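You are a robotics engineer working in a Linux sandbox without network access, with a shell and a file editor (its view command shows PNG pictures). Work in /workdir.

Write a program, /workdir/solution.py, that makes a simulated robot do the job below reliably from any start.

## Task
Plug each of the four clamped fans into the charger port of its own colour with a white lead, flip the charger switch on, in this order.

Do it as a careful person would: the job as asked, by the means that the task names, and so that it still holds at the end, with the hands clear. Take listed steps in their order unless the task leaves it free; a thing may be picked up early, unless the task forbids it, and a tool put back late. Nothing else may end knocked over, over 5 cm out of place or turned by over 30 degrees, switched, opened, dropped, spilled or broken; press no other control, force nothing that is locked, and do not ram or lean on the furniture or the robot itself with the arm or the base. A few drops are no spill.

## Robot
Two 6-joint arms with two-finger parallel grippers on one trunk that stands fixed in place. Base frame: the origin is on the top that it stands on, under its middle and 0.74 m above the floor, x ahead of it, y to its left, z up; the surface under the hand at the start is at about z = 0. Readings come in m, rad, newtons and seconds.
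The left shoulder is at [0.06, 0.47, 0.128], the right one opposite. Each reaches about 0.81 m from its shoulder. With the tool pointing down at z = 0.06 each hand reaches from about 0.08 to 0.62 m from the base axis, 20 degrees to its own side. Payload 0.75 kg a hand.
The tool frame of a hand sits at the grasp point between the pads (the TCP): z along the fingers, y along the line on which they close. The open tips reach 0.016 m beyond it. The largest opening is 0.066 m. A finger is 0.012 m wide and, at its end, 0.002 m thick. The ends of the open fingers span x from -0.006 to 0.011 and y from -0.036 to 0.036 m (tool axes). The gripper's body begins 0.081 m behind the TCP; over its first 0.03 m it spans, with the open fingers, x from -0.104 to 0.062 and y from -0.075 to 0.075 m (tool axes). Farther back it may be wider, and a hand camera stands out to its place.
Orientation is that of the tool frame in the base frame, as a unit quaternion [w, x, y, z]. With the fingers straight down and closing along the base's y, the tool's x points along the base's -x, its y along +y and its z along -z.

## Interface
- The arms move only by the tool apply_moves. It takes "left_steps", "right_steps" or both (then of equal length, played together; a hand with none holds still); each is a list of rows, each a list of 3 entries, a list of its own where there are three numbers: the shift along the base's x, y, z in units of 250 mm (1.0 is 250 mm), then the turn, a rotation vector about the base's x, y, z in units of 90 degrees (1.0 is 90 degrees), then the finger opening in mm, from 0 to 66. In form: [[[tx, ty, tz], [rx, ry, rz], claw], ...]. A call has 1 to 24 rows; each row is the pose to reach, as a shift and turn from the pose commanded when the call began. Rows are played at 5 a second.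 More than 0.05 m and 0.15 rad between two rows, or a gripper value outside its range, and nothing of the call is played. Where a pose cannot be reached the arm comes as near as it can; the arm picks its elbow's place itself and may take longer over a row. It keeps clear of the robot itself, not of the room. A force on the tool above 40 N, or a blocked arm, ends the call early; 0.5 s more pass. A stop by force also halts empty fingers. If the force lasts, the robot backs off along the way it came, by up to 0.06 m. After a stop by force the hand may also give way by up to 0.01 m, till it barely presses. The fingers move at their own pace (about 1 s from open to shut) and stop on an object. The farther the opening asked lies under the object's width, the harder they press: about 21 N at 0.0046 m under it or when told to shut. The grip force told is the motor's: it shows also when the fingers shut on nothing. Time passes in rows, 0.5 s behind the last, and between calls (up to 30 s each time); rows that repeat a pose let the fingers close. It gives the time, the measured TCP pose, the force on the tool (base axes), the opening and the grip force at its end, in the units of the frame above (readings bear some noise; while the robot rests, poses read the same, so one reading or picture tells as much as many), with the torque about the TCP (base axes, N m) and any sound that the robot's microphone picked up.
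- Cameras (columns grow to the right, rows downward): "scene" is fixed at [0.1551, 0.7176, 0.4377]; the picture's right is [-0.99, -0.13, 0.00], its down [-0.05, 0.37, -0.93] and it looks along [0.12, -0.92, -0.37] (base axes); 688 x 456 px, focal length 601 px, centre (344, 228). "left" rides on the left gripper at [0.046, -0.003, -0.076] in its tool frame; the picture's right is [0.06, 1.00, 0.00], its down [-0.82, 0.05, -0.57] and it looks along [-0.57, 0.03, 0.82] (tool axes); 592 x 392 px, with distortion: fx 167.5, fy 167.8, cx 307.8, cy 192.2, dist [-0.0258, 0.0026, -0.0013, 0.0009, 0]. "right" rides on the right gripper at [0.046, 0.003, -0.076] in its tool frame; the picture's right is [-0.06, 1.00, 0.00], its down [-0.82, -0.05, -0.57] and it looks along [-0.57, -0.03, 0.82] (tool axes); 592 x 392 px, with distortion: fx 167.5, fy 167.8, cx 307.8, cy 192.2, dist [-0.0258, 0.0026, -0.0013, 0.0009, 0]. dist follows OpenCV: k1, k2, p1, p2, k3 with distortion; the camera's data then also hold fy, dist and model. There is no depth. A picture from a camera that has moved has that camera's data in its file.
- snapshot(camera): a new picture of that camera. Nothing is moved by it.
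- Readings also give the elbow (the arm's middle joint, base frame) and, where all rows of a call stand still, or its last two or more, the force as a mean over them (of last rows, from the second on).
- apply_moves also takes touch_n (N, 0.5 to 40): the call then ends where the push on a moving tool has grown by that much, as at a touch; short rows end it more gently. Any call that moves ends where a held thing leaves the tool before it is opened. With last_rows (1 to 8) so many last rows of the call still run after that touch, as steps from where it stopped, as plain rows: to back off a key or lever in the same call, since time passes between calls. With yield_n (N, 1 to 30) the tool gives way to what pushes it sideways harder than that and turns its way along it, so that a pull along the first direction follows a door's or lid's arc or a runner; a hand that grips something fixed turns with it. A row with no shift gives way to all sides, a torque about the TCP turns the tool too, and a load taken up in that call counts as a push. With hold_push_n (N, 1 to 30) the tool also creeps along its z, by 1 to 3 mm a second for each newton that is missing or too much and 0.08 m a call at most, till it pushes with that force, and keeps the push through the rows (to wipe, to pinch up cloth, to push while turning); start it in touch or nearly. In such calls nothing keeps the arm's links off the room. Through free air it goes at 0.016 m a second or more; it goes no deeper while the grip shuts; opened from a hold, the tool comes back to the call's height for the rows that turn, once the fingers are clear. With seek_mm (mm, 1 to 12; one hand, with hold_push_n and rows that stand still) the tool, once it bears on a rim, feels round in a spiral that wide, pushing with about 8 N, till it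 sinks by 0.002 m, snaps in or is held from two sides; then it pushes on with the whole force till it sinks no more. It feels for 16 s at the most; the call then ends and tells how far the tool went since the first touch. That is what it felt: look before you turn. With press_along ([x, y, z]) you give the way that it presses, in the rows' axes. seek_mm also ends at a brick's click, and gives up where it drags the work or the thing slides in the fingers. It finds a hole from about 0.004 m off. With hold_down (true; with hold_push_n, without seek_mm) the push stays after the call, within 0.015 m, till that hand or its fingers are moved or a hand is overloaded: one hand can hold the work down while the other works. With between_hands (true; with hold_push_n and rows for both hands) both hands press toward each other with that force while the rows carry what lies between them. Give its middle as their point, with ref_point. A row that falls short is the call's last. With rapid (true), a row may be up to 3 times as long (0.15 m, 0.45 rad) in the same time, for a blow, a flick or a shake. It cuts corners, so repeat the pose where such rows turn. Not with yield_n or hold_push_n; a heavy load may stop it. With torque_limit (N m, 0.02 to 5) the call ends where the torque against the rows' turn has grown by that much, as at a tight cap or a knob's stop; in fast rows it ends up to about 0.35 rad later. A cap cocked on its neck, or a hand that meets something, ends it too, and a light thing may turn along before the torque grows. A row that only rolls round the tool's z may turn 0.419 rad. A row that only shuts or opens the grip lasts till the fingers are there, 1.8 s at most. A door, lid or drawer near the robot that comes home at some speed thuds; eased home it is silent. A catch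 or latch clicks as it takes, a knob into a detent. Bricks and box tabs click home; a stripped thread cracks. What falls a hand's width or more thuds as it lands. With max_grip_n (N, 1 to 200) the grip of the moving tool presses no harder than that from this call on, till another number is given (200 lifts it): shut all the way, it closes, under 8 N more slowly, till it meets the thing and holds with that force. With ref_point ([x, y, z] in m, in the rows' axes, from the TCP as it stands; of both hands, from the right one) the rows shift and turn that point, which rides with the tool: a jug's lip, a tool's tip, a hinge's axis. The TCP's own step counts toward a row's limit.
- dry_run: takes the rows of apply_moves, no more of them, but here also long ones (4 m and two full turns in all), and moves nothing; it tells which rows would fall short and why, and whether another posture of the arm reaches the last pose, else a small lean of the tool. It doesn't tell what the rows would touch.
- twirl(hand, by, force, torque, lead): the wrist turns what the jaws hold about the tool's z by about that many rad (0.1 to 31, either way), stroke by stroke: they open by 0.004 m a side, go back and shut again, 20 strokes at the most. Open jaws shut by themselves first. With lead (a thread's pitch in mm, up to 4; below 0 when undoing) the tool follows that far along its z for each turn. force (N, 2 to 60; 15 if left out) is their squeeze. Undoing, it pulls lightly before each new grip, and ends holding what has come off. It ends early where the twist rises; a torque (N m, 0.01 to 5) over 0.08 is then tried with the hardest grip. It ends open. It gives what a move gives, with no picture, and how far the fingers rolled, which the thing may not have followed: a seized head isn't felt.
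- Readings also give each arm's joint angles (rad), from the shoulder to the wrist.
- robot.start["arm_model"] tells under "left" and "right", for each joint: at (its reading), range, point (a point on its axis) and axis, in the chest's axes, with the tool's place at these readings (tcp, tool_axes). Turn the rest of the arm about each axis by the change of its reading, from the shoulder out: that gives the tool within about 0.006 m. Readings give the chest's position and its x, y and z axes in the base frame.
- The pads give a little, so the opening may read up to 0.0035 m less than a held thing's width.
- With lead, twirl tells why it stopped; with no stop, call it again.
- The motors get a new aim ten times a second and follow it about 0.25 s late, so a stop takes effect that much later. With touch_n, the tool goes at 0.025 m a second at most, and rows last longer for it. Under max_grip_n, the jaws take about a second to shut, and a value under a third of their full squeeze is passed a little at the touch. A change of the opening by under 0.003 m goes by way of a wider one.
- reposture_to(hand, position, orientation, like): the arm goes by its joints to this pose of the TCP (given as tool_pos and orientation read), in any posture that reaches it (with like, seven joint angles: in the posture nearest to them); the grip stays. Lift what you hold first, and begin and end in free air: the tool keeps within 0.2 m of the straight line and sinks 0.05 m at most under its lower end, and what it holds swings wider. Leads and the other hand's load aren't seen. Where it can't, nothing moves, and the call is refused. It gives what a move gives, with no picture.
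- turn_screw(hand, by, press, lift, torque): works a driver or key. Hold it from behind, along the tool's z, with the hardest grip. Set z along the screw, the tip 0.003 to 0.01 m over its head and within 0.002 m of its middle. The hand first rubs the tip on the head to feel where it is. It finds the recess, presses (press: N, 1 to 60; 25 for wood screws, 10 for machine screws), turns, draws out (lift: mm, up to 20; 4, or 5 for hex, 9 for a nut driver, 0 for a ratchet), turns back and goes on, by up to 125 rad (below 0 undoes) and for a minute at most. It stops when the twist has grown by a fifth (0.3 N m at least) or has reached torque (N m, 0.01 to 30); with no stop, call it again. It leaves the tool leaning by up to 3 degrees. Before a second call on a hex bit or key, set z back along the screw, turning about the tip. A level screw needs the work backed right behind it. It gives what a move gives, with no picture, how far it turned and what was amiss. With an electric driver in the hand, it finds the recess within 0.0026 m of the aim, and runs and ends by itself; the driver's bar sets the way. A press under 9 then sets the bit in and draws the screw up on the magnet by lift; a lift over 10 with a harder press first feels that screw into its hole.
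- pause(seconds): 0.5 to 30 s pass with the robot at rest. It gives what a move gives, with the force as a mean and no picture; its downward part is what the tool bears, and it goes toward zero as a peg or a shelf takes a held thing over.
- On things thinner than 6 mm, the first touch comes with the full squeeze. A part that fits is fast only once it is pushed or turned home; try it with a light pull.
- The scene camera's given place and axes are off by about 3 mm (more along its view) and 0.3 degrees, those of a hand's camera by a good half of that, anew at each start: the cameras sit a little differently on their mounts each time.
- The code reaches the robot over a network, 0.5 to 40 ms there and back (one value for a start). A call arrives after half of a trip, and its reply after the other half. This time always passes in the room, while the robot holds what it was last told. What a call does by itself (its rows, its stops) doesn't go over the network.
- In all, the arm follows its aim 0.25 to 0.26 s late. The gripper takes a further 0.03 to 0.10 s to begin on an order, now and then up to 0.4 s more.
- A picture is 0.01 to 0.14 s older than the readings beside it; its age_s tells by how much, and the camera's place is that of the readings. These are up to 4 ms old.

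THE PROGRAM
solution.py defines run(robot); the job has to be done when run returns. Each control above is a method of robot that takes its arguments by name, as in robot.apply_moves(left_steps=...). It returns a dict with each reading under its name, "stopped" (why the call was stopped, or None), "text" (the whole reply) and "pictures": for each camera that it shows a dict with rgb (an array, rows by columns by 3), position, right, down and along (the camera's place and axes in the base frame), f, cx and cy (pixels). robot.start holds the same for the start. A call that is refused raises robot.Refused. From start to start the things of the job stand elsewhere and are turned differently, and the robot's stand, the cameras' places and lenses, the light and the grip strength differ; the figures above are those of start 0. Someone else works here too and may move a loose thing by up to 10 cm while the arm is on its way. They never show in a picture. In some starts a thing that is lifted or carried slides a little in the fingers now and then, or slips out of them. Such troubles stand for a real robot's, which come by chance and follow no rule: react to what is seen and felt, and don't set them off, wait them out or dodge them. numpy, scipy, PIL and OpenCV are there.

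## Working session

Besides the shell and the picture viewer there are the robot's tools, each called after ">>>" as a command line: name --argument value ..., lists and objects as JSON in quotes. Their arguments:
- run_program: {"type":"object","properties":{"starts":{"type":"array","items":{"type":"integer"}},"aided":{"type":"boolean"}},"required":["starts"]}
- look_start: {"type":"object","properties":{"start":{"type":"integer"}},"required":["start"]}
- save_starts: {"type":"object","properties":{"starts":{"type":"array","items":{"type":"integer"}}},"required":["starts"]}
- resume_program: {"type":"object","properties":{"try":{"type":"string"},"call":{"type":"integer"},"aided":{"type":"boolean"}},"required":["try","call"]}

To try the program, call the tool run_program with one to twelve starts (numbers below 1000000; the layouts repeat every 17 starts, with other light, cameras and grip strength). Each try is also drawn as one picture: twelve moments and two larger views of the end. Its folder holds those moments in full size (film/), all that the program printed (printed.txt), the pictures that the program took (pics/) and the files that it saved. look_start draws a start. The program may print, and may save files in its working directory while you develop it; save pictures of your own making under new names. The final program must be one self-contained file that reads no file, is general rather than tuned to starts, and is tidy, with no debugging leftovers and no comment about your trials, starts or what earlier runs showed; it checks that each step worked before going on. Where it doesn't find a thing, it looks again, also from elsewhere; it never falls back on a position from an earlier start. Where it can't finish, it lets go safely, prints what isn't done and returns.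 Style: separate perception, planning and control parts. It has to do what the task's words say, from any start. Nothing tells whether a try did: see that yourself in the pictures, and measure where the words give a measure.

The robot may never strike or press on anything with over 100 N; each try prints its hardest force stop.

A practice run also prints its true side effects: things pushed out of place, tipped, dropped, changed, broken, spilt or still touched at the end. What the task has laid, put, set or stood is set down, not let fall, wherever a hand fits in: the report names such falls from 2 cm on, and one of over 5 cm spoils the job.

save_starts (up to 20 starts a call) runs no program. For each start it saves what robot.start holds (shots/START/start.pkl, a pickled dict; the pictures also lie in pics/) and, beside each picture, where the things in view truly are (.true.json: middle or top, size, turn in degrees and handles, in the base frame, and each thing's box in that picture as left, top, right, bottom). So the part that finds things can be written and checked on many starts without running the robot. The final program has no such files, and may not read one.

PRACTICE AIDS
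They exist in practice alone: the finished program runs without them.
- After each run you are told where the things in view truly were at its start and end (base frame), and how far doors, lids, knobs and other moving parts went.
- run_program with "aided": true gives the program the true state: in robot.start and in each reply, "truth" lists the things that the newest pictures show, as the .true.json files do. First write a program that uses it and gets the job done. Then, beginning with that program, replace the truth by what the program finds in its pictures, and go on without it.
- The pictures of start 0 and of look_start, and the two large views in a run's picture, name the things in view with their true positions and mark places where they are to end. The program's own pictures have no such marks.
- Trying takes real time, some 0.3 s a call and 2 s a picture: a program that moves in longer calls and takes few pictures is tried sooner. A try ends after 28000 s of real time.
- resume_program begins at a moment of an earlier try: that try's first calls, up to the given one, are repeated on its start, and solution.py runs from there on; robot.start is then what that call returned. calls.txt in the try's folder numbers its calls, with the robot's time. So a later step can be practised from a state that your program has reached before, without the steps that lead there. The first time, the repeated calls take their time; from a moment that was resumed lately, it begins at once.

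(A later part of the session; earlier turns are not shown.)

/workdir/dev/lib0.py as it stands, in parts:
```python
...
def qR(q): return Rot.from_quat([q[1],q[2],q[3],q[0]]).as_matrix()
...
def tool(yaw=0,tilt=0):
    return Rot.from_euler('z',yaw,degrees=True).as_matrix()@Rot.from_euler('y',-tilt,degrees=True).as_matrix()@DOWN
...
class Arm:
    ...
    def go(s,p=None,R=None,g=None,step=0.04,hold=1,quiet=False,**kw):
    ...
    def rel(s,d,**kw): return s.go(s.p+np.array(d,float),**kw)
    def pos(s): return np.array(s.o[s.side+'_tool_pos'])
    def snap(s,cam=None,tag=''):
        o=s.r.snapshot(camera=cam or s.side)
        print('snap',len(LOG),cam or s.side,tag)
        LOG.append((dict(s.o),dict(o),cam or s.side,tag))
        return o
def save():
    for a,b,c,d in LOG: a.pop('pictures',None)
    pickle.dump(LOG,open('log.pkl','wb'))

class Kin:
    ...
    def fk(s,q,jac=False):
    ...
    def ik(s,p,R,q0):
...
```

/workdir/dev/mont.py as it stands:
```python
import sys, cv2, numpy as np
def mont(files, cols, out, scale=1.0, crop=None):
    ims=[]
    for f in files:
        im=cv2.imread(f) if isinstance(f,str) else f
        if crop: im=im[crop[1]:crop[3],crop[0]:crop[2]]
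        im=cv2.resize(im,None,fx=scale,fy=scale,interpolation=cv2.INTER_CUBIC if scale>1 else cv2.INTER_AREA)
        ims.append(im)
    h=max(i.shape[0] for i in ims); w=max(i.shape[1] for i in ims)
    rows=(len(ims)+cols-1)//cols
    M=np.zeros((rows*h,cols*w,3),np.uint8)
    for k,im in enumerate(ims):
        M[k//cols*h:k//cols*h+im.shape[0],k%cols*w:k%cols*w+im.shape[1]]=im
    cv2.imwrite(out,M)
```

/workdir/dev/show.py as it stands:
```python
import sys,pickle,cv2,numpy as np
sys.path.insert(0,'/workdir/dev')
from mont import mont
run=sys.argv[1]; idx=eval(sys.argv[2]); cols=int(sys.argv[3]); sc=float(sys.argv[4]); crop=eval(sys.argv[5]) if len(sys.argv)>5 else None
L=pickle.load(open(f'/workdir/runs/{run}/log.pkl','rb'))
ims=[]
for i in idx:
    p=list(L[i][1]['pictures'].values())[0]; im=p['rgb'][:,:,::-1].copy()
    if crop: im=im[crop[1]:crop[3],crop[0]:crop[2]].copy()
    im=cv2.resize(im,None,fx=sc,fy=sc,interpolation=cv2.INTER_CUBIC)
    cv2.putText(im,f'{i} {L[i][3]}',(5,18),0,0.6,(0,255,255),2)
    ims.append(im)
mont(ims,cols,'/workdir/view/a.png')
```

View /workdir/view/a.png

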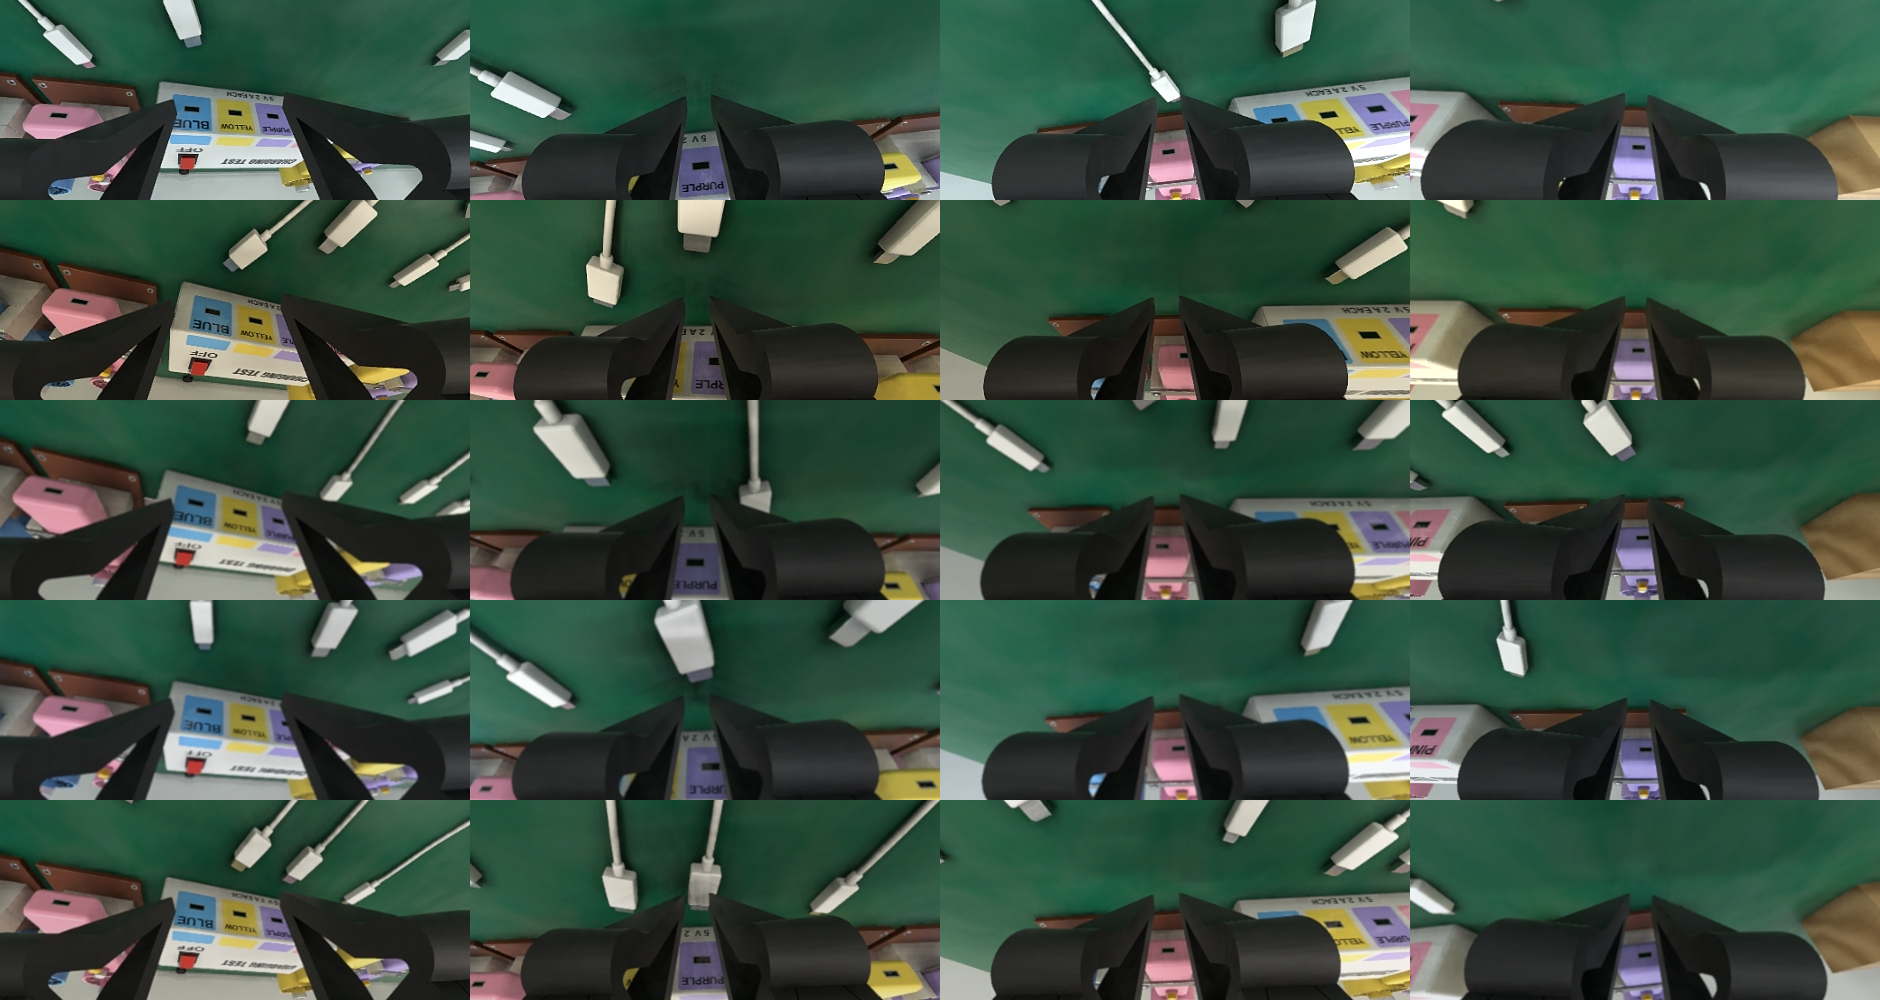

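```bash
cd /workdir; cat >> dev/lib0.py <<'E'

EPOS=np.array([-2.5,-21,15,-7,-17,-4])*1e-3
ENEG=np.array([2.5,21,30,5,-6,6])*1e-3
class Servo(Arm):
    def __init__(s,robot,side):
        super().__init__(robot,side); s.K=Kin(robot.start['arm_model'][side],np.array(robot.start['chest position']))
    def meas(s): return np.array(s.o[s.side+'_tool_pos']),qR(s.o[s.side+'_orientation'])
    def q(s): return s.K.ik(*s.meas(),np.array(s.o[s.side+'_joint angles'])[s.K.keep])
    def fine(s,p,R,n=4,tol=0.0005,verbose=False,**kw):
        qt=s.K.ik(np.array(p),R,s.q()); last=np.zeros(6)
        for it in range(n):
            q=s.q(); qc=s.K.ik(s.p,s.R,q); d=qt-q; e=q-qc
            if it and np.linalg.norm(s.pos()-p)<tol: break
            sg=np.sign(d)*(np.abs(d)>np.array([.5,.5,1,3,2,3])*1e-3)
            edge=np.where(sg>0,EPOS,ENEG)
            edge=np.where((sg==last)|(sg==0),e,edge)
            last=sg
            s.go(*s.K.fk(np.where(sg==0,qc,qt-edge)),quiet=True,**kw)
            if verbose: print('  fine',it,((s.pos()-p)*1000).round(1),((s.q()-qt)*1000).round(1))
def truth(o,name,near):
    T=[t for t in o['truth'] if t['name']==name]
    return min(T,key=lambda t:np.linalg.norm(np.array(t['centre'])-near))
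E
cat > solution.py <<'E'
import sys; sys.path.insert(0,'/workdir/dev')
from lib0 import *
def run(robot):
    L=Servo(robot,'left'); R=Servo(robot,'right')
    L.go([0.2,0.5,0.23],tool(),quiet=True)
    t=truth(robot.start,'wide plug',[0.384,-0.154,0]); c=np.array(t['centre']); yaw=t['yaw']+90
    u=np.array([np.cos(np.radians(yaw)),np.sin(np.radians(yaw)),0])
    Rg=tool(yaw,25); g=c-0.008*u
    R.go([g[0],g[1],0.07],Rg,g=34); R.fine([g[0],g[1],0.045],Rg,verbose=True); R.snap()
    R.fine([g[0],g[1],0.03],Rg,verbose=True); R.snap(); R.snap('scene')
    for k in range(9):
        R.rel([0,0,-0.003])
    R.snap(); R.snap('scene')
    R.go(g=0,hold=0); o=R.snap(); print(truth(o,'wide plug',c))
    R.rel([0,0,0.06]); o=R.snap(); R.snap('scene'); print(truth(o,'wide plug',c))
    R.go([0.40,-0.143,0.06],tool(0,25)); o=R.snap(); print(truth(o,'wide plug',R.pos()))
    save()
E
```

```text
(no output)
```

>>> run_program --starts '[0]' --aided true

```text
start 0: the program ran to its end; ended at 22 s after 28 calls; force stops 1, the hardest at 47 N; side effects: none; picture: runs/006_start0/film.png
truly, at the start (base frame, m): charging lead middle [0.244, 0.113, 0.002]; wide plug middle [0.351, 0.098, 0.005], turned -74.0 degrees; narrow plug middle [0.325, 0.184, 0.005], turned -74.0 degrees; charging lead middle [0.21, -0.088, 0.002]; wide plug middle [0.304, -0.143, 0.005], turned -96.0 degrees; narrow plug middle [0.312, -0.053, 0.005], turned -96.0 degrees; charging lead middle [0.313, -0.236, 0.002]; wide plug middle [0.384, -0.154, 0.005], turned -65.0 degrees; narrow plug middle [0.421, -0.236, 0.005], turned -65.0 degrees; charging lead middle [0.243, -0.387, 0.002]; wide plug middle [0.317, -0.307, 0.005], turned -67.0 degrees; narrow plug middle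 [0.35, -0.391, 0.005], turned -67.0 degrees; charger switch middle [0.503, -0.143, 0.064], turned to -0.0 degrees (shut 0.0, open 24.0); control board middle [0.263, 0.345, 0.032], turned -90.0 degrees; blue key middle [0.353, 0.35, 0.006], turned -90.0 degrees
truly, at the end (base frame, m): charging lead middle [0.244, 0.113, 0.002]; wide plug middle [0.351, 0.098, 0.005], turned -74.0 degrees; narrow plug middle [0.325, 0.184, 0.005], turned -74.0 degrees; charging lead middle [0.21, -0.088, 0.002]; wide plug middle [0.304, -0.143, 0.005], turned -96.0 degrees; narrow plug middle [0.312, -0.053, 0.005], turned -96.0 degrees; charging lead middle [0.316, -0.234, 0.002]; wide plug middle [0.389, -0.147, 0.005], turned -63.0 degrees; narrow plug middle [0.421, -0.236, 0.005], turned -65.0 degrees; charging lead middle [0.243, -0.387, 0.002]; wide plug middle [0.317, -0.307, 0.005], turned -67.0 degrees; narrow plug middle [0.35, -0.391, 0.005], turned -67.0 degrees; charger switch middle [0.503, -0.143, 0.064], turned to -0.0 degrees (shut 0.0, open 24.0); orange cell middle [0.263, 0.48, 0.014], turned -90.0 degrees; square motor middle [0.253, 0.578, 0.03], turned -90.0 degrees; orange cell middle [0.263, 0.435, 0.014], turned -90.0 degrees
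truly, parts that move: charger switch turns from 0 (shut) to 24 (open) degrees: -0 at the start, -0 to -0 on the way, -0 at the end
e 3 [-0.6 -0.5 -0.5] [ -3.6  -0.8   1.3  18.9  -0.7 -19.4]
snap 1 right 
snap 2 scene 
right cmd [ 0.3785 -0.1567  0.0213] err [-2.6 -1.   5. ] [ 0.65 -0.06  0.31] F [-0.1, 2.1, 3.0] None w 0.034 0.1 11.2 []
right cmd [ 0.3785 -0.1567  0.0183] err [-1.7 -0.5  7.7] [ 0.86 -0.39  0.23] F [-0.7, -0.3, 6.4] None w 0.0342 0.2 12.2 []
right cmd [ 0.3785 -0.1567  0.0153] err [-1.1 -0.1 10.4] [ 1.02 -0.58  0.24] F [-2.4, -1.2, 11.5] None w 0.0343 0.4 13.1 []
right cmd [ 0.3785 -0.1567  0.0123] err [-0.5  0.6 13.3] [ 1.29 -0.78  0.31] F [-3.6, -2.8, 15.7] None w 0.0344 0.7 14.0 []
right cmd [ 0.3785 -0.1567  0.0093] err [ 0.5  1.2 16.3] [ 1.47 -1.08  0.31] F [-5.4, -5.8, 19.7] None w 0.0344 0.8 14.9 []
right cmd [ 0.3785 -0.1567  0.0063] err [ 1.1  2.1 19.3] [ 1.77 -1.38  0.37] F [-7.0, -6.3, 21.5] None w 0.0344 1.2 15.9 []
right cmd [ 0.3785 -0.1567  0.0033] err [ 2.2  2.6 22.3] [ 2.04 -1.69  0.54] F [-7.0, -5.8, 23.5] None w 0.0344 0.7 16.8 []
right cmd [ 0.3785 -0.1567  0.0003] err [ 3.   3.1 25.3] [ 2.26 -2.02  0.46] F [-8.7, -7.0, 26.1] None w 0.0344 0.8 17.7 []
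right cmd [ 0.3785 -0.1567 -0.0027] err [ 3.8  4.1 28.4] [ 2.66 -2.3   0.54] F [-8.7, -7.8, 29.0] None w 0.0347 0.7 18.7 []
snap 3 right 
snap 4 scene 
right cmd [ 0.3785 -0.1567 -0.0027] err [ 6.9  1.1 28.1] [ 2.61 -2.68  0.64] F [0.2, -2.5, 3.0] stopped in row 1 (right hand): the force on the tool passed its limit at 47 N (the readings are from after the stop); the commanded pose is now the measured one w 0.0303 0.8 19.5 ['stops so far: 1, the hardest at 47 N', 'stopped in row 1 (right hand): the force on the tool passed its limit at 47 N (the readings are from after the stop); the commanded pose is now the measured one']
snap 5 right 
{'name': 'wide plug', 'centre': [0.391, -0.15, 0.009], 'size': [0.017, 0.01, 0.042], 'yaw': -63.0, 'tilt': 94, 'foot_top_z': [-0.001, 0.018]}
right cmd [ 0.3785 -0.1567  0.0573] err [ 3.8 -0.6 14.4] [ 0.91 -1.34  0.44] F [-1.1, -0.5, -4.2] None w 0.0 14.4 20.7 ['stops so far: 1, the hardest at 47 N']
snap 6 right 
snap 7 scene 
{'name': 'wide plug', 'centre': [0.389, -0.147, 0.005], 'size': [0.017, 0.01, 0.042], 'yaw': -63.0, 'tilt': 90, 'foot_top_z': [0.0, 0.01]}
right cmd [ 0.4   -0.143  0.06 ] err [ 5.1  0.  29.5] [ 1.27 -3.38  0.63] F [-3.7, -7.0, -1.6] None w 0.0 14.6 22.3 ['stops so far: 1, the hardest at 47 N']
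snap 8 right 
{'name': 'wide plug', 'centre': [0.389, -0.147, 0.005], 'size': [0.017, 0.01, 0.042], 'yaw': -63.0, 'tilt': 90, 'foot_top_z': [0.0, 0.01]}
```

```bash
cd /workdir; head -12 runs/006_start0/printed.txt | cut -c1-150; python3 dev/show.py 006_start0 "[0,1,3,5]" 4 3 "(235,80,385,230)"; cp view/a.png view/b.png; python3 dev/show.py 006_start0 "[2,4]" 2 6 "(200,190,350,300)"; python3 -c "
import sys; sys.path.insert(0,'dev')
from mont import mont
mont(['view/b.png','view/a.png'],1,'view/a.png')"
```

```text
right cmd [ 0.3767 -0.1574  0.07  ] err [-2.4 -0.6  5.3] [ 0.79 -0.05  0.38] F [1.7, 1.2, 2.4] None w 0.034 0.1 5.5 []
  fine 0 [ 0.3 -0.1  0.2] [-2.3 -1.7  2.6  4.6 -5.7 -6.4]
snap 0 right 
  fine 0 [0.5 0.1 0.5] [-2.4 -1.6  1.1  5.4 -4.6 -7.5]
  fine 1 [-0.4 -0.6 -0.8] [ -2.    1.3  -1.   11.7   3.9 -17.3]
  fine 2 [1.  0.9 3. ] [ 0.7 -5.3 -1.4 -5.5 -0.5 11.1]
  fine 3 [-0.6 -0.5 -0.5] [ -3.6  -0.8   1.3  18.9  -0.7 -19.4]
snap 1 right 
snap 2 scene 
right cmd [ 0.3785 -0.1567  0.0213] err [-2.6 -1.   5. ] [ 0.65 -0.06  0.31] F [-0.1, 2.1, 3.0] None w 0.034 0.1 11.2 []
right cmd [ 0.3785 -0.1567  0.0183] err [-1.7 -0.5  7.7] [ 0.86 -0.39  0.23] F [-0.7, -0.3, 6.4] None w 0.0342 0.2 12.2 []
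right cmd [ 0.3785 -0.1567  0.0153] err [-1.1 -0.1 10.4] [ 1.02 -0.58  0.24] F [-2.4, -1.2, 11.5] None w 0.0343 0.4 13.1 []
```

View /workdir/view/a.png

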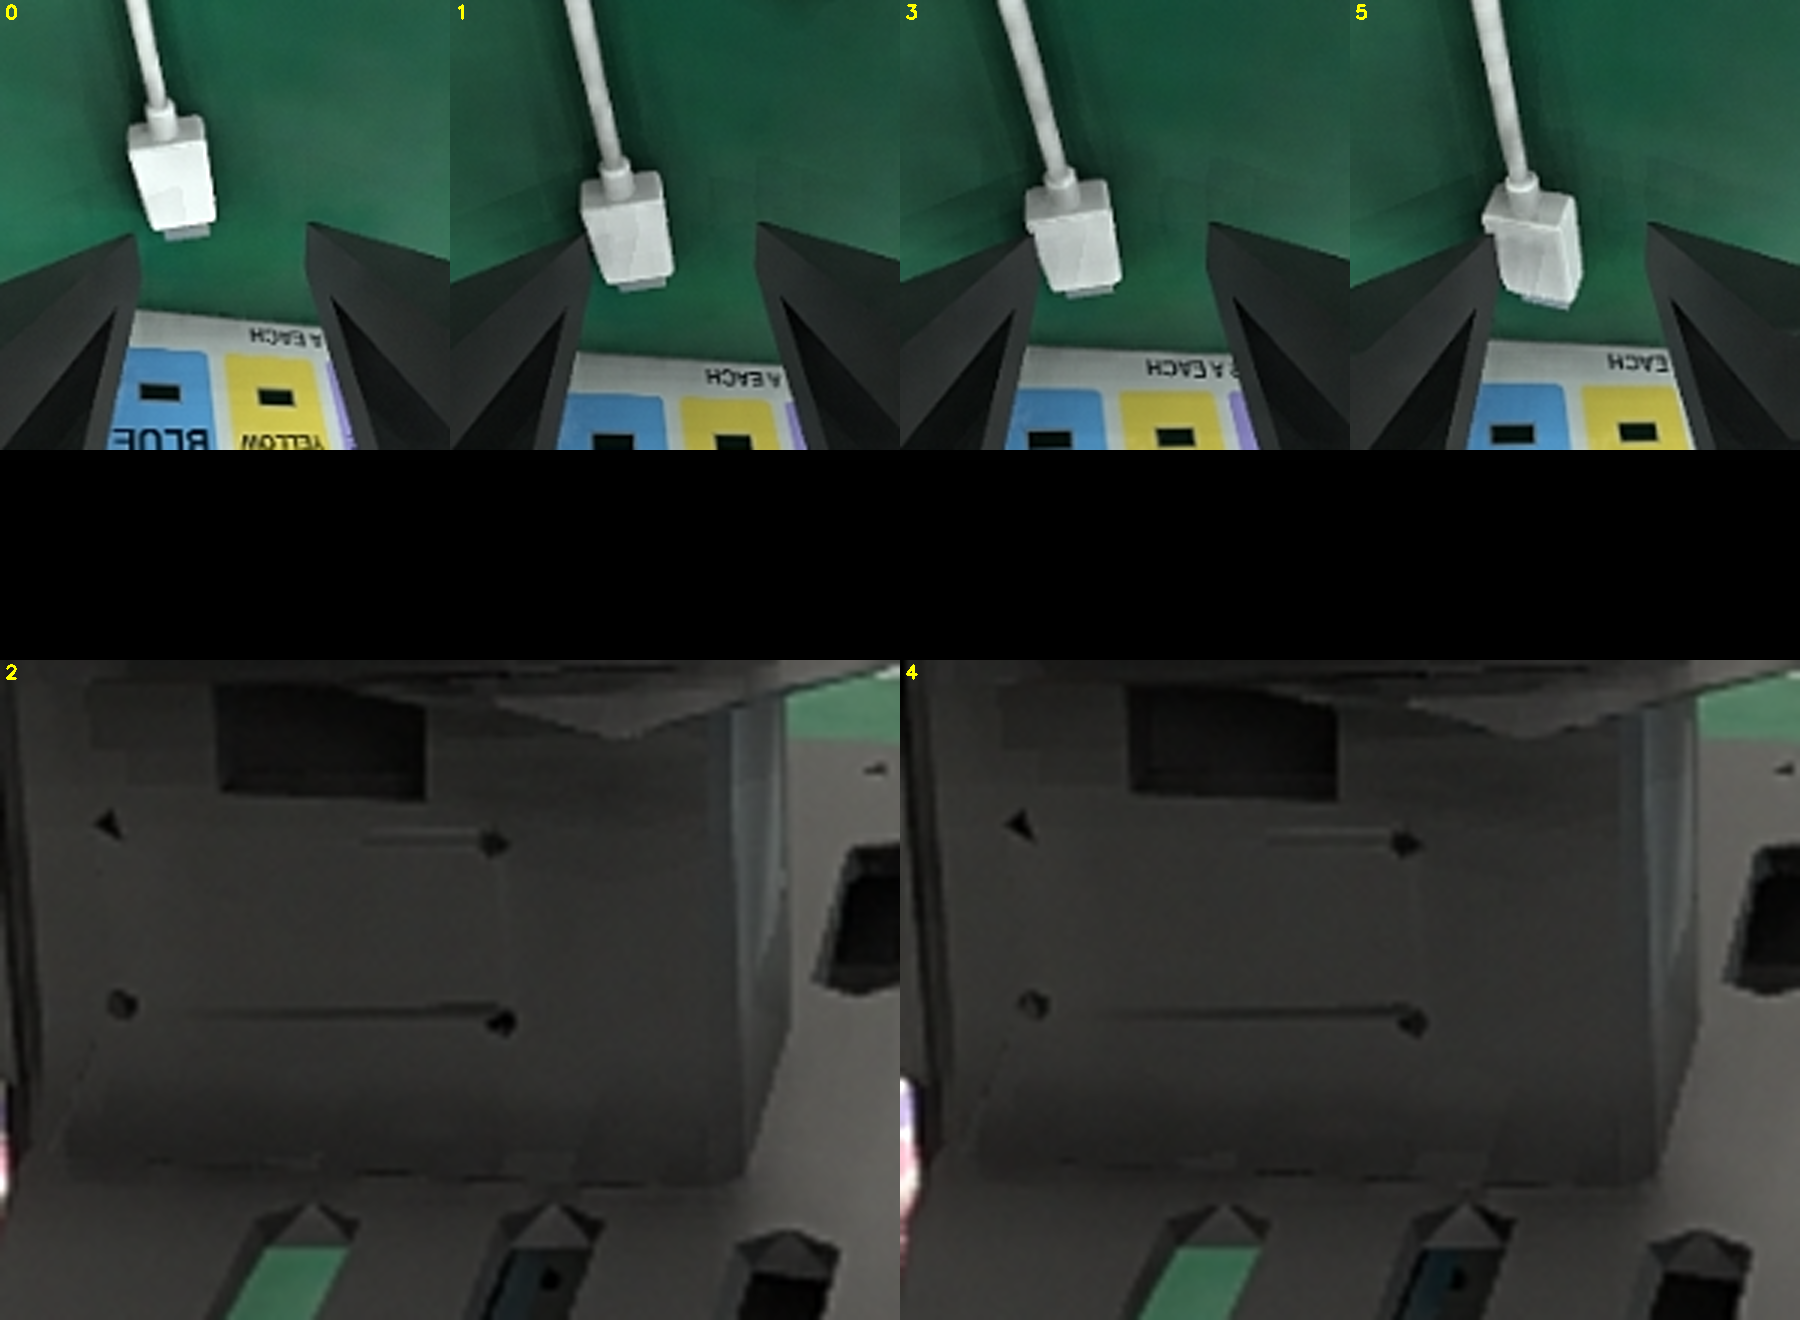

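```bash
cd /workdir; cat > dev/cal.py <<'E'
import sys; sys.path.insert(0,'/workdir/dev')
from lib0 import *
import cv2, json
from mont import mont
OTHER,GREEN,WHITE,PINK,PURPLE,YELLOW,BLUE,BROWN,DARK,RED=[1<<i for i in range(10)]
def gains(rgb):
    f=rgb.reshape(-1,3).astype(np.float32); mx=f.max(1); mn=f.min(1)
    m=(mx-mn<0.25*mx)&(mx>130)&(mx<250)
    g=np.median(f[m]/f[m].mean(1,keepdims=True),0); return 1/g
def classify(img):
    h,s,v=cv2.split(cv2.cvtColor(cv2.GaussianBlur(img,(0,0),0.6)/255,cv2.COLOR_RGB2HSV))
    L=np.zeros(h.shape,np.int16)
    def add(c,m): L[m]|=c
    add(GREEN,(h>110)&(h<178)&(s>0.14)&(v>0.1))
    add(WHITE,(s<0.16)&(v>0.3))
    add(PINK,(h>310)&(h<356)&(s>0.16)&(v>0.28))
    add(PURPLE,(h>235)&(h<290)&(s>0.16)&(v>0.25))
    add(YELLOW,(h>42)&(h<72)&(s>0.3)&(v>0.28))
    add(BLUE,(h>188)&(h<222)&(s>0.28)&(v>0.25))
    add(BROWN,((h<38)|(h>352))&(s>0.22)&(v<0.6)&(v>0.08))
    add(RED,((h<14)|(h>348))&(s>0.6)&(v>0.35))
    add(DARK,v<0.5*cv2.dilate(v,np.ones((9,9))))
    return L
class View:
    def __init__(s,p,g=None):
        s.rgb=p['rgb']; s.img=p['rgb'].astype(np.float32)*(gains(p['rgb']) if g is None else g).astype(np.float32)
        s.lab=classify(s.img)
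        U,_,V=np.linalg.svd(np.c_[p['right'],p['down'],p['along']]); s.R=U@V; s.t=np.array(p['position'],float)
        s.R0,s.t0=s.R.copy(),s.t.copy()
        s.f=np.array([p['f'],p.get('fy',p['f'])]); s.c=np.array([p['cx'],p['cy']]); s.d=np.array(p.get('dist',np.zeros(5)))
    def pix(s,C):
        z=np.maximum(C[...,2],1e-3); x=np.clip(C[...,0]/z,-3,3); y=np.clip(C[...,1]/z,-3,3); r=x*x+y*y; k1,k2,p1,p2,_=s.d
        k=1+k1*r+k2*r*r
        return np.stack([x*k+2*p1*x*y+p2*(r+2*x*x),y*k+p1*(r+2*y*y)+2*p2*x*y],-1)*s.f+s.c
    def proj(s,X): return s.pix((X-s.t)@s.R)
def rect(c,u,v,inside,outside,eye,trim=0.001):
    c,u,v=map(np.array,(c,u,v)); out=[]
    n=np.cross(u,v); n/=np.linalg.norm(n)
    if (eye-c)@n<0.15*np.linalg.norm(eye-c): return out
    for a,b in ((u,v),(-u,v),(v,u),(-v,u)):
        b=b*(1-trim/np.linalg.norm(b))
        out.append((c+a-b,c+a+b,a/np.linalg.norm(a),0.,inside,outside))
    return out
def box(lo,hi,r,inside,outside,eye):
    lo=np.array(lo)+r; hi=np.array(hi)-r; out=[]
    for k in range(3):
        i,j=(k+1)%3,(k+2)%3
        for si in (-1,1):
            for sj in (-1,1):
                a=np.zeros(3); a[i]=hi[i] if si>0 else lo[i]; a[j]=hi[j] if sj>0 else lo[j]
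                if (si*(eye[i]-a[i])>0)==(sj*(eye[j]-a[j])>0): continue
                b=a.copy(); a[k]=lo[k]+0.0007; b[k]=hi[k]-0.0007
                n=np.zeros(3); n[i]=si; n[j]=sj
                out.append((a,b,n,r,inside,outside))
    return out
PAR=dict(cw=0.094,cd=0.09,ch=0.058,cr=0.002,pitch=0.042,pz=0.031,pw=0.006,ph=0.0027,lw=0.018,l0=0.014,l1=0.054,s0=0.003,s1=0.017,sw=0.018,
 fz=0.047,fw=0.0045,fh=0.002,hw=0.021,h0=0.036,h1=0.06,hr=0.004,px=0.011,pxb=0.2,plw=0.043,pt=0.005,bx=0.043,bw=0.032,
 wl=0.026,wc=0.001,ww=0.0085,wh=0.005,wr=0.001,nl=0.026,nc=0.001,nw=0.0065,nh=0.0045,nr=0.001)
COLS=(PINK,PURPLE,YELLOW,BLUE)
def charger(P,eye):
    E=box((0,-P['cw'],0),(P['cd'],P['cw'],P['ch']),P['cr'],WHITE,GREEN|BROWN,eye)
    for k,c in enumerate(COLS):
        y=(1.5-k)*P['pitch']
        E+=rect((0,y,(P['l0']+P['l1'])/2),(0,0,(P['l1']-P['l0'])/2),(0,P['lw'],0),c,WHITE,eye,0.003)
        E+=rect((0,y,P['pz']),(0,0,P['ph']),(0,P['pw'],0),DARK,c,eye)
        E+=rect(((P['s0']+P['s1'])/2,y,P['ch']),((P['s1']-P['s0'])/2,0,0),(0,P['sw'],0),c,WHITE,eye,0.002)
    return E
def fan(c):
    def f(P,eye):
        E=rect((0,0,P['fz']),(0,0,P['fh']),(0,P['fw'],0),DARK,c,eye,0.0007)
        E+=[e for e in box((0,-P['hw'],P['h0']),(0.045,P['hw'],P['h1']),P['hr'],c,GREEN|BROWN|WHITE,eye) if e[0][0]<0.03]
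        E+=box((P['px'],-P['plw'],0),(P['pxb'],P['plw'],P['pt']),0,BROWN,GREEN,eye)
        if eye[0]<P['bx']-0.03: E.append((np.array([P['bx'],-0.028,P['pt']]),np.array([P['bx'],0.028,P['pt']]),np.array([0,0,-1.]),0,WHITE,BROWN))
        return E
    return f
def plug(k):
    def f(P,eye):
        return box((P[k+'c']-P[k+'l']/2,-P[k+'w'],0),(P[k+'c']+P[k+'l']/2,P[k+'w'],2*P[k+'h']),P[k+'r'],WHITE,GREEN,eye)
    return f
def Rz(a): return np.array([[np.cos(a),-np.sin(a),0],[np.sin(a),np.cos(a),0],[0,0,1]])
def points(fn,P,pose,v,plan=None,eye0=None):
    R=Rz(pose[2]); t=np.array([pose[0],pose[1],0]); eye=(v.t-t)@R
    if eye0 is None: eye0=eye
    E=fn(P,eye0)
    if not E: return None
    A,B,N=(np.array([e[i] for e in E]) for i in range(3)); r=np.array([e[3] for e in E])
    if plan is None:
        n=np.clip(np.linalg.norm(v.proj(A@R.T+t)-v.proj(B@R.T+t),axis=1)/2.5,1,30).astype(int)
        idx=np.repeat(np.arange(len(E)),n); fr=np.concatenate([(np.arange(m)+.5)/m for m in n]); plan=(idx,fr)
    idx,fr=plan
    X=A[idx]+(B-A)[idx]*fr[:,None]; T=(B-A)[idx]
    M=np.cross(T,X-eye); M/=np.linalg.norm(M,axis=1,keepdims=True); M*=np.sign((M*N[idx]).sum(1))[:,None]
    X=X+M*r[idx,None]
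    return X@R.T+t,T@R.T,M@R.T,np.array([e[4] for e in E])[idx],np.array([e[5] for e in E])[idx],plan,eye0
def measure(v,X,T,M,ins,outs,K):
    u=v.proj(X); tg=v.proj(X+T*0.01)-u; n=np.c_[tg[:,1],-tg[:,0]]; n/=np.linalg.norm(n,axis=1,keepdims=True)+1e-12
    n*=np.sign(((v.proj(X+M*1e-4)-u)*n).sum(1))[:,None]
    s=np.arange(-K-3,K+3.01,0.5); G=(u[:,None]+n[:,None]*s[None,:,None]).astype(np.float32)
    P=cv2.remap(v.img,G[...,0],G[...,1],cv2.INTER_CUBIC); L=cv2.remap(v.lab,G[...,0],G[...,1],cv2.INTER_NEAREST)
    m=len(s); sl=lambda k:slice(6+k,m-6+k)
    g=np.zeros(L.shape); g[:,2:-2]=np.linalg.norm(P[:,4:]-P[:,:-4],axis=2)
    I=(L[:,sl(-3)]|L[:,sl(-4)]|L[:,sl(-2)])&ins[:,None]>0; O=(L[:,sl(3)]|L[:,sl(4)]|L[:,sl(5)])&outs[:,None]>0
    g0,gm,gp=g[:,sl(0)],g[:,sl(-1)],g[:,sl(1)]
    sc=np.where(I&O&(g0>=gm)&(g0>gp)&(g0>12),g0*np.exp(-0.5*(s[sl(0)]/(0.7*K))**2),0)
    b=sc.argmax(1); i=np.arange(len(b)); ok=(sc[i,b]>0)&(((X-v.t)@v.R)[:,2]>0.02)&(u>4).all(1)&(u<np.array(v.lab.shape[::-1])-5).all(1)
    off=s[sl(0)][b]+0.25*(gm[i,b]-gp[i,b])/np.minimum(gm[i,b]-2*g0[i,b]+gp[i,b],-1e-6)
    return u+n*off[:,None],n,ok
def camjac(v,X,n):
    C=(X-v.t)@v.R; u=v.pix(C)
    g=np.stack([((v.pix(C+1e-5*np.eye(3)[k])-u)*n).sum(1)/1e-5 for k in range(3)],1)@v.R.T
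    return g,np.c_[-g,np.cross(g,X-v.t)]
def locate(v,objs,P,Ks=(20,14,8,4,2.5,2)):
    for K in Ks:
        S=[points(f,P,p,v) for f,p in objs]; S=[x for x in S if x]
        X,T,M,ins,outs=(np.concatenate([x[i] for x in S]) for i in range(5))
        u,n,ok=measure(v,X,T,M,ins,outs,K); X,u,n=X[ok],u[ok],n[ok]
        for it in range(4):
            r=((u-v.proj(X))*n).sum(1); _,J=camjac(v,X,n); c=max(0.4,K/(4+2*it)); w=1/(1+(r/c)**2)/c**2
            W=np.diag(1/np.r_[[0.01]*3,[0.05]*3]**2); e=np.r_[v.t0-v.t,Rot.from_matrix(v.R0@v.R.T).as_rotvec()]
            d=np.linalg.solve((J.T*w)@J+W,(J.T*w)@r+W@e); v.t=v.t+d[:3]; v.R=Rot.from_rotvec(d[3:]).as_matrix()@v.R
    return u,r
def draw(v,u,r,sc=3,crop=(0,0,592,280)):
    im=cv2.resize(v.rgb[:,:,::-1],None,fx=sc,fy=sc,interpolation=cv2.INTER_CUBIC)
    for p,e in zip(u,r): cv2.circle(im,tuple(np.round((p+.5)*sc-.5).astype(int)),1,(0,255,0) if abs(e)<0.5 else (0,255,255) if abs(e)<1 else (0,0,255),-1)
    return im[crop[1]*sc:crop[3]*sc,crop[0]*sc:crop[2]*sc]
def load(s):
    L=pickle.load(open(f'/workdir/runs/005_start{s}/log.pkl','rb')); st=pickle.load(open(f'/workdir/runs/005_start{s}/start.pkl','rb'))
    G={c:gains(p['rgb']) for c,p in st['pictures'].items()}
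    sw=[t for t in st['truth'] if 'switch' in t['name']][0]['centre']; X=sw[0]-0.051; Y=sw[1]+0.063
    objs=[(charger,np.array([X,Y,0.]))]+[(fan(c),np.array([X,Y+d,0.])) for c,d in ((PURPLE,.255),(YELLOW,.16),(PINK,-.16),(BLUE,-.255))]
    for t in st['truth']:
        if 'plug' in t['name']: objs.append((plug(t['name'][0]),np.array([*t['centre'][:2],np.radians(t['yaw']+90)])))
    V=[]
    for o,sn,cam,tag in L:
        if cam=='scene': continue
        v=View(sn['pictures'][cam],G[cam]); v.o=o; v.side=cam; V.append(v)
    return V,objs,st
if __name__=='__main__':
    V,objs,st=load(0); ims=[]
    for k,v in enumerate(V):
        u,r=locate(v,objs,PAR)
        print(k,len(u),np.median(np.abs(r)).round(2),((v.t-v.t0)*1000).round(1),Rot.from_matrix(v.R@v.R0.T).as_rotvec(degrees=True).round(1))
        if k in (1,3,4,6,9,20): ims.append(draw(v,u,r,2,(60,20,530,260)))
    mont(ims,2,'view/a.png')
E
python3 dev/cal.py
```

```text
0 582 0.41 [0.3 1.2 1.1] [ 3.7 -0.3 -2.2]
1 437 0.48 [ 0.7  0.3 -1.6] [ 2.9 -1.1 -2.6]
2 618 0.48 [-5.5  3.7  3. ] [ 4.5  0.3 -1.7]
3 619 0.41 [-5.   4.1  3.4] [ 4.5  0.8 -1.5]
4 543 0.53 [-5.5  3.3  2.6] [ 4.5  0.3 -1.9]
5 631 0.46 [-5.6  6.3  1.5] [ 4.2  0.2 -1.9]
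6 569 0.61 [-6.   7.6  4.6] [ 3.4 -0.8 -2.6]
7 298 0.42 [-4.8 -1.5  3. ] [ 2.  -2.1 -4. ]
8 467 0.48 [-8.2  5.3  0.8] [ 4.4  0.5 -1.6]
9 299 0.2 [-9.   4.1 -3.9] [ 4.7 -0.1 -1.2]
10 412 0.48 [-8.6  3.4  2.4] [ 4.7  1.6 -1. ]
11 326 0.3 [-6.3  5.1  2.2] [ 4.   0.6 -1.7]
12 457 0.52 [-5.2  5.2  2.2] [ 4.4  0.7 -1.6]
13 346 0.26 [-6.9  1.6 -1.7] [ 4.6 -1.1 -1.5]
14 291 0.25 [-7.4  3.1 -2.7] [ 4.6 -1.6 -1.7]
15 415 0.54 [-7.   7.   1.5] [ 3.8 -0.9 -2.7]
16 345 0.37 [-5.1  7.1  4.6] [ 3.1 -1.1 -3.2]
17 547 0.41 [ 6.7 -1.1 -2.5] [ 0.5 -0.7  0.8]
18 600 0.35 [ 6.4 -1.6  0.1] [-0.6 -0.8  0.4]
19 645 0.35 [ 4.6 -1.9  0.1] [-0.7 -1.1  0. ]
20 389 0.31 [ 4.7 -4.  -0.9] [-0.7 -0.9 -0.1]
21 402 0.58 [ 3.3 -4.7 -2.2] [-0.4 -2.  -0. ]
22 489 0.4 [ 4.1 -3.8 -3.1] [-0.6 -1.9 -0.3]
23 266 0.28 [ 3.6 -3.6  0.2] [ 0.2 -1.   0.2]
24 388 0.39 [ 1.1 -5.1  0. ] [-0.6 -1.5 -0.1]
25 462 0.42 [ 0.7 -4.7  1.2] [-0.9 -1.4 -0.1]
26 350 0.34 [ 1.2 -6.4  0.4] [-0.3 -0.9  0.4]
27 467 0.35 [ 2.  -3.6 -1.5] [-0.4 -1.7  0.1]
28 293 0.21 [ 6.3 -4.6 -3.6] [-0.6 -1.5 -0.5]
```

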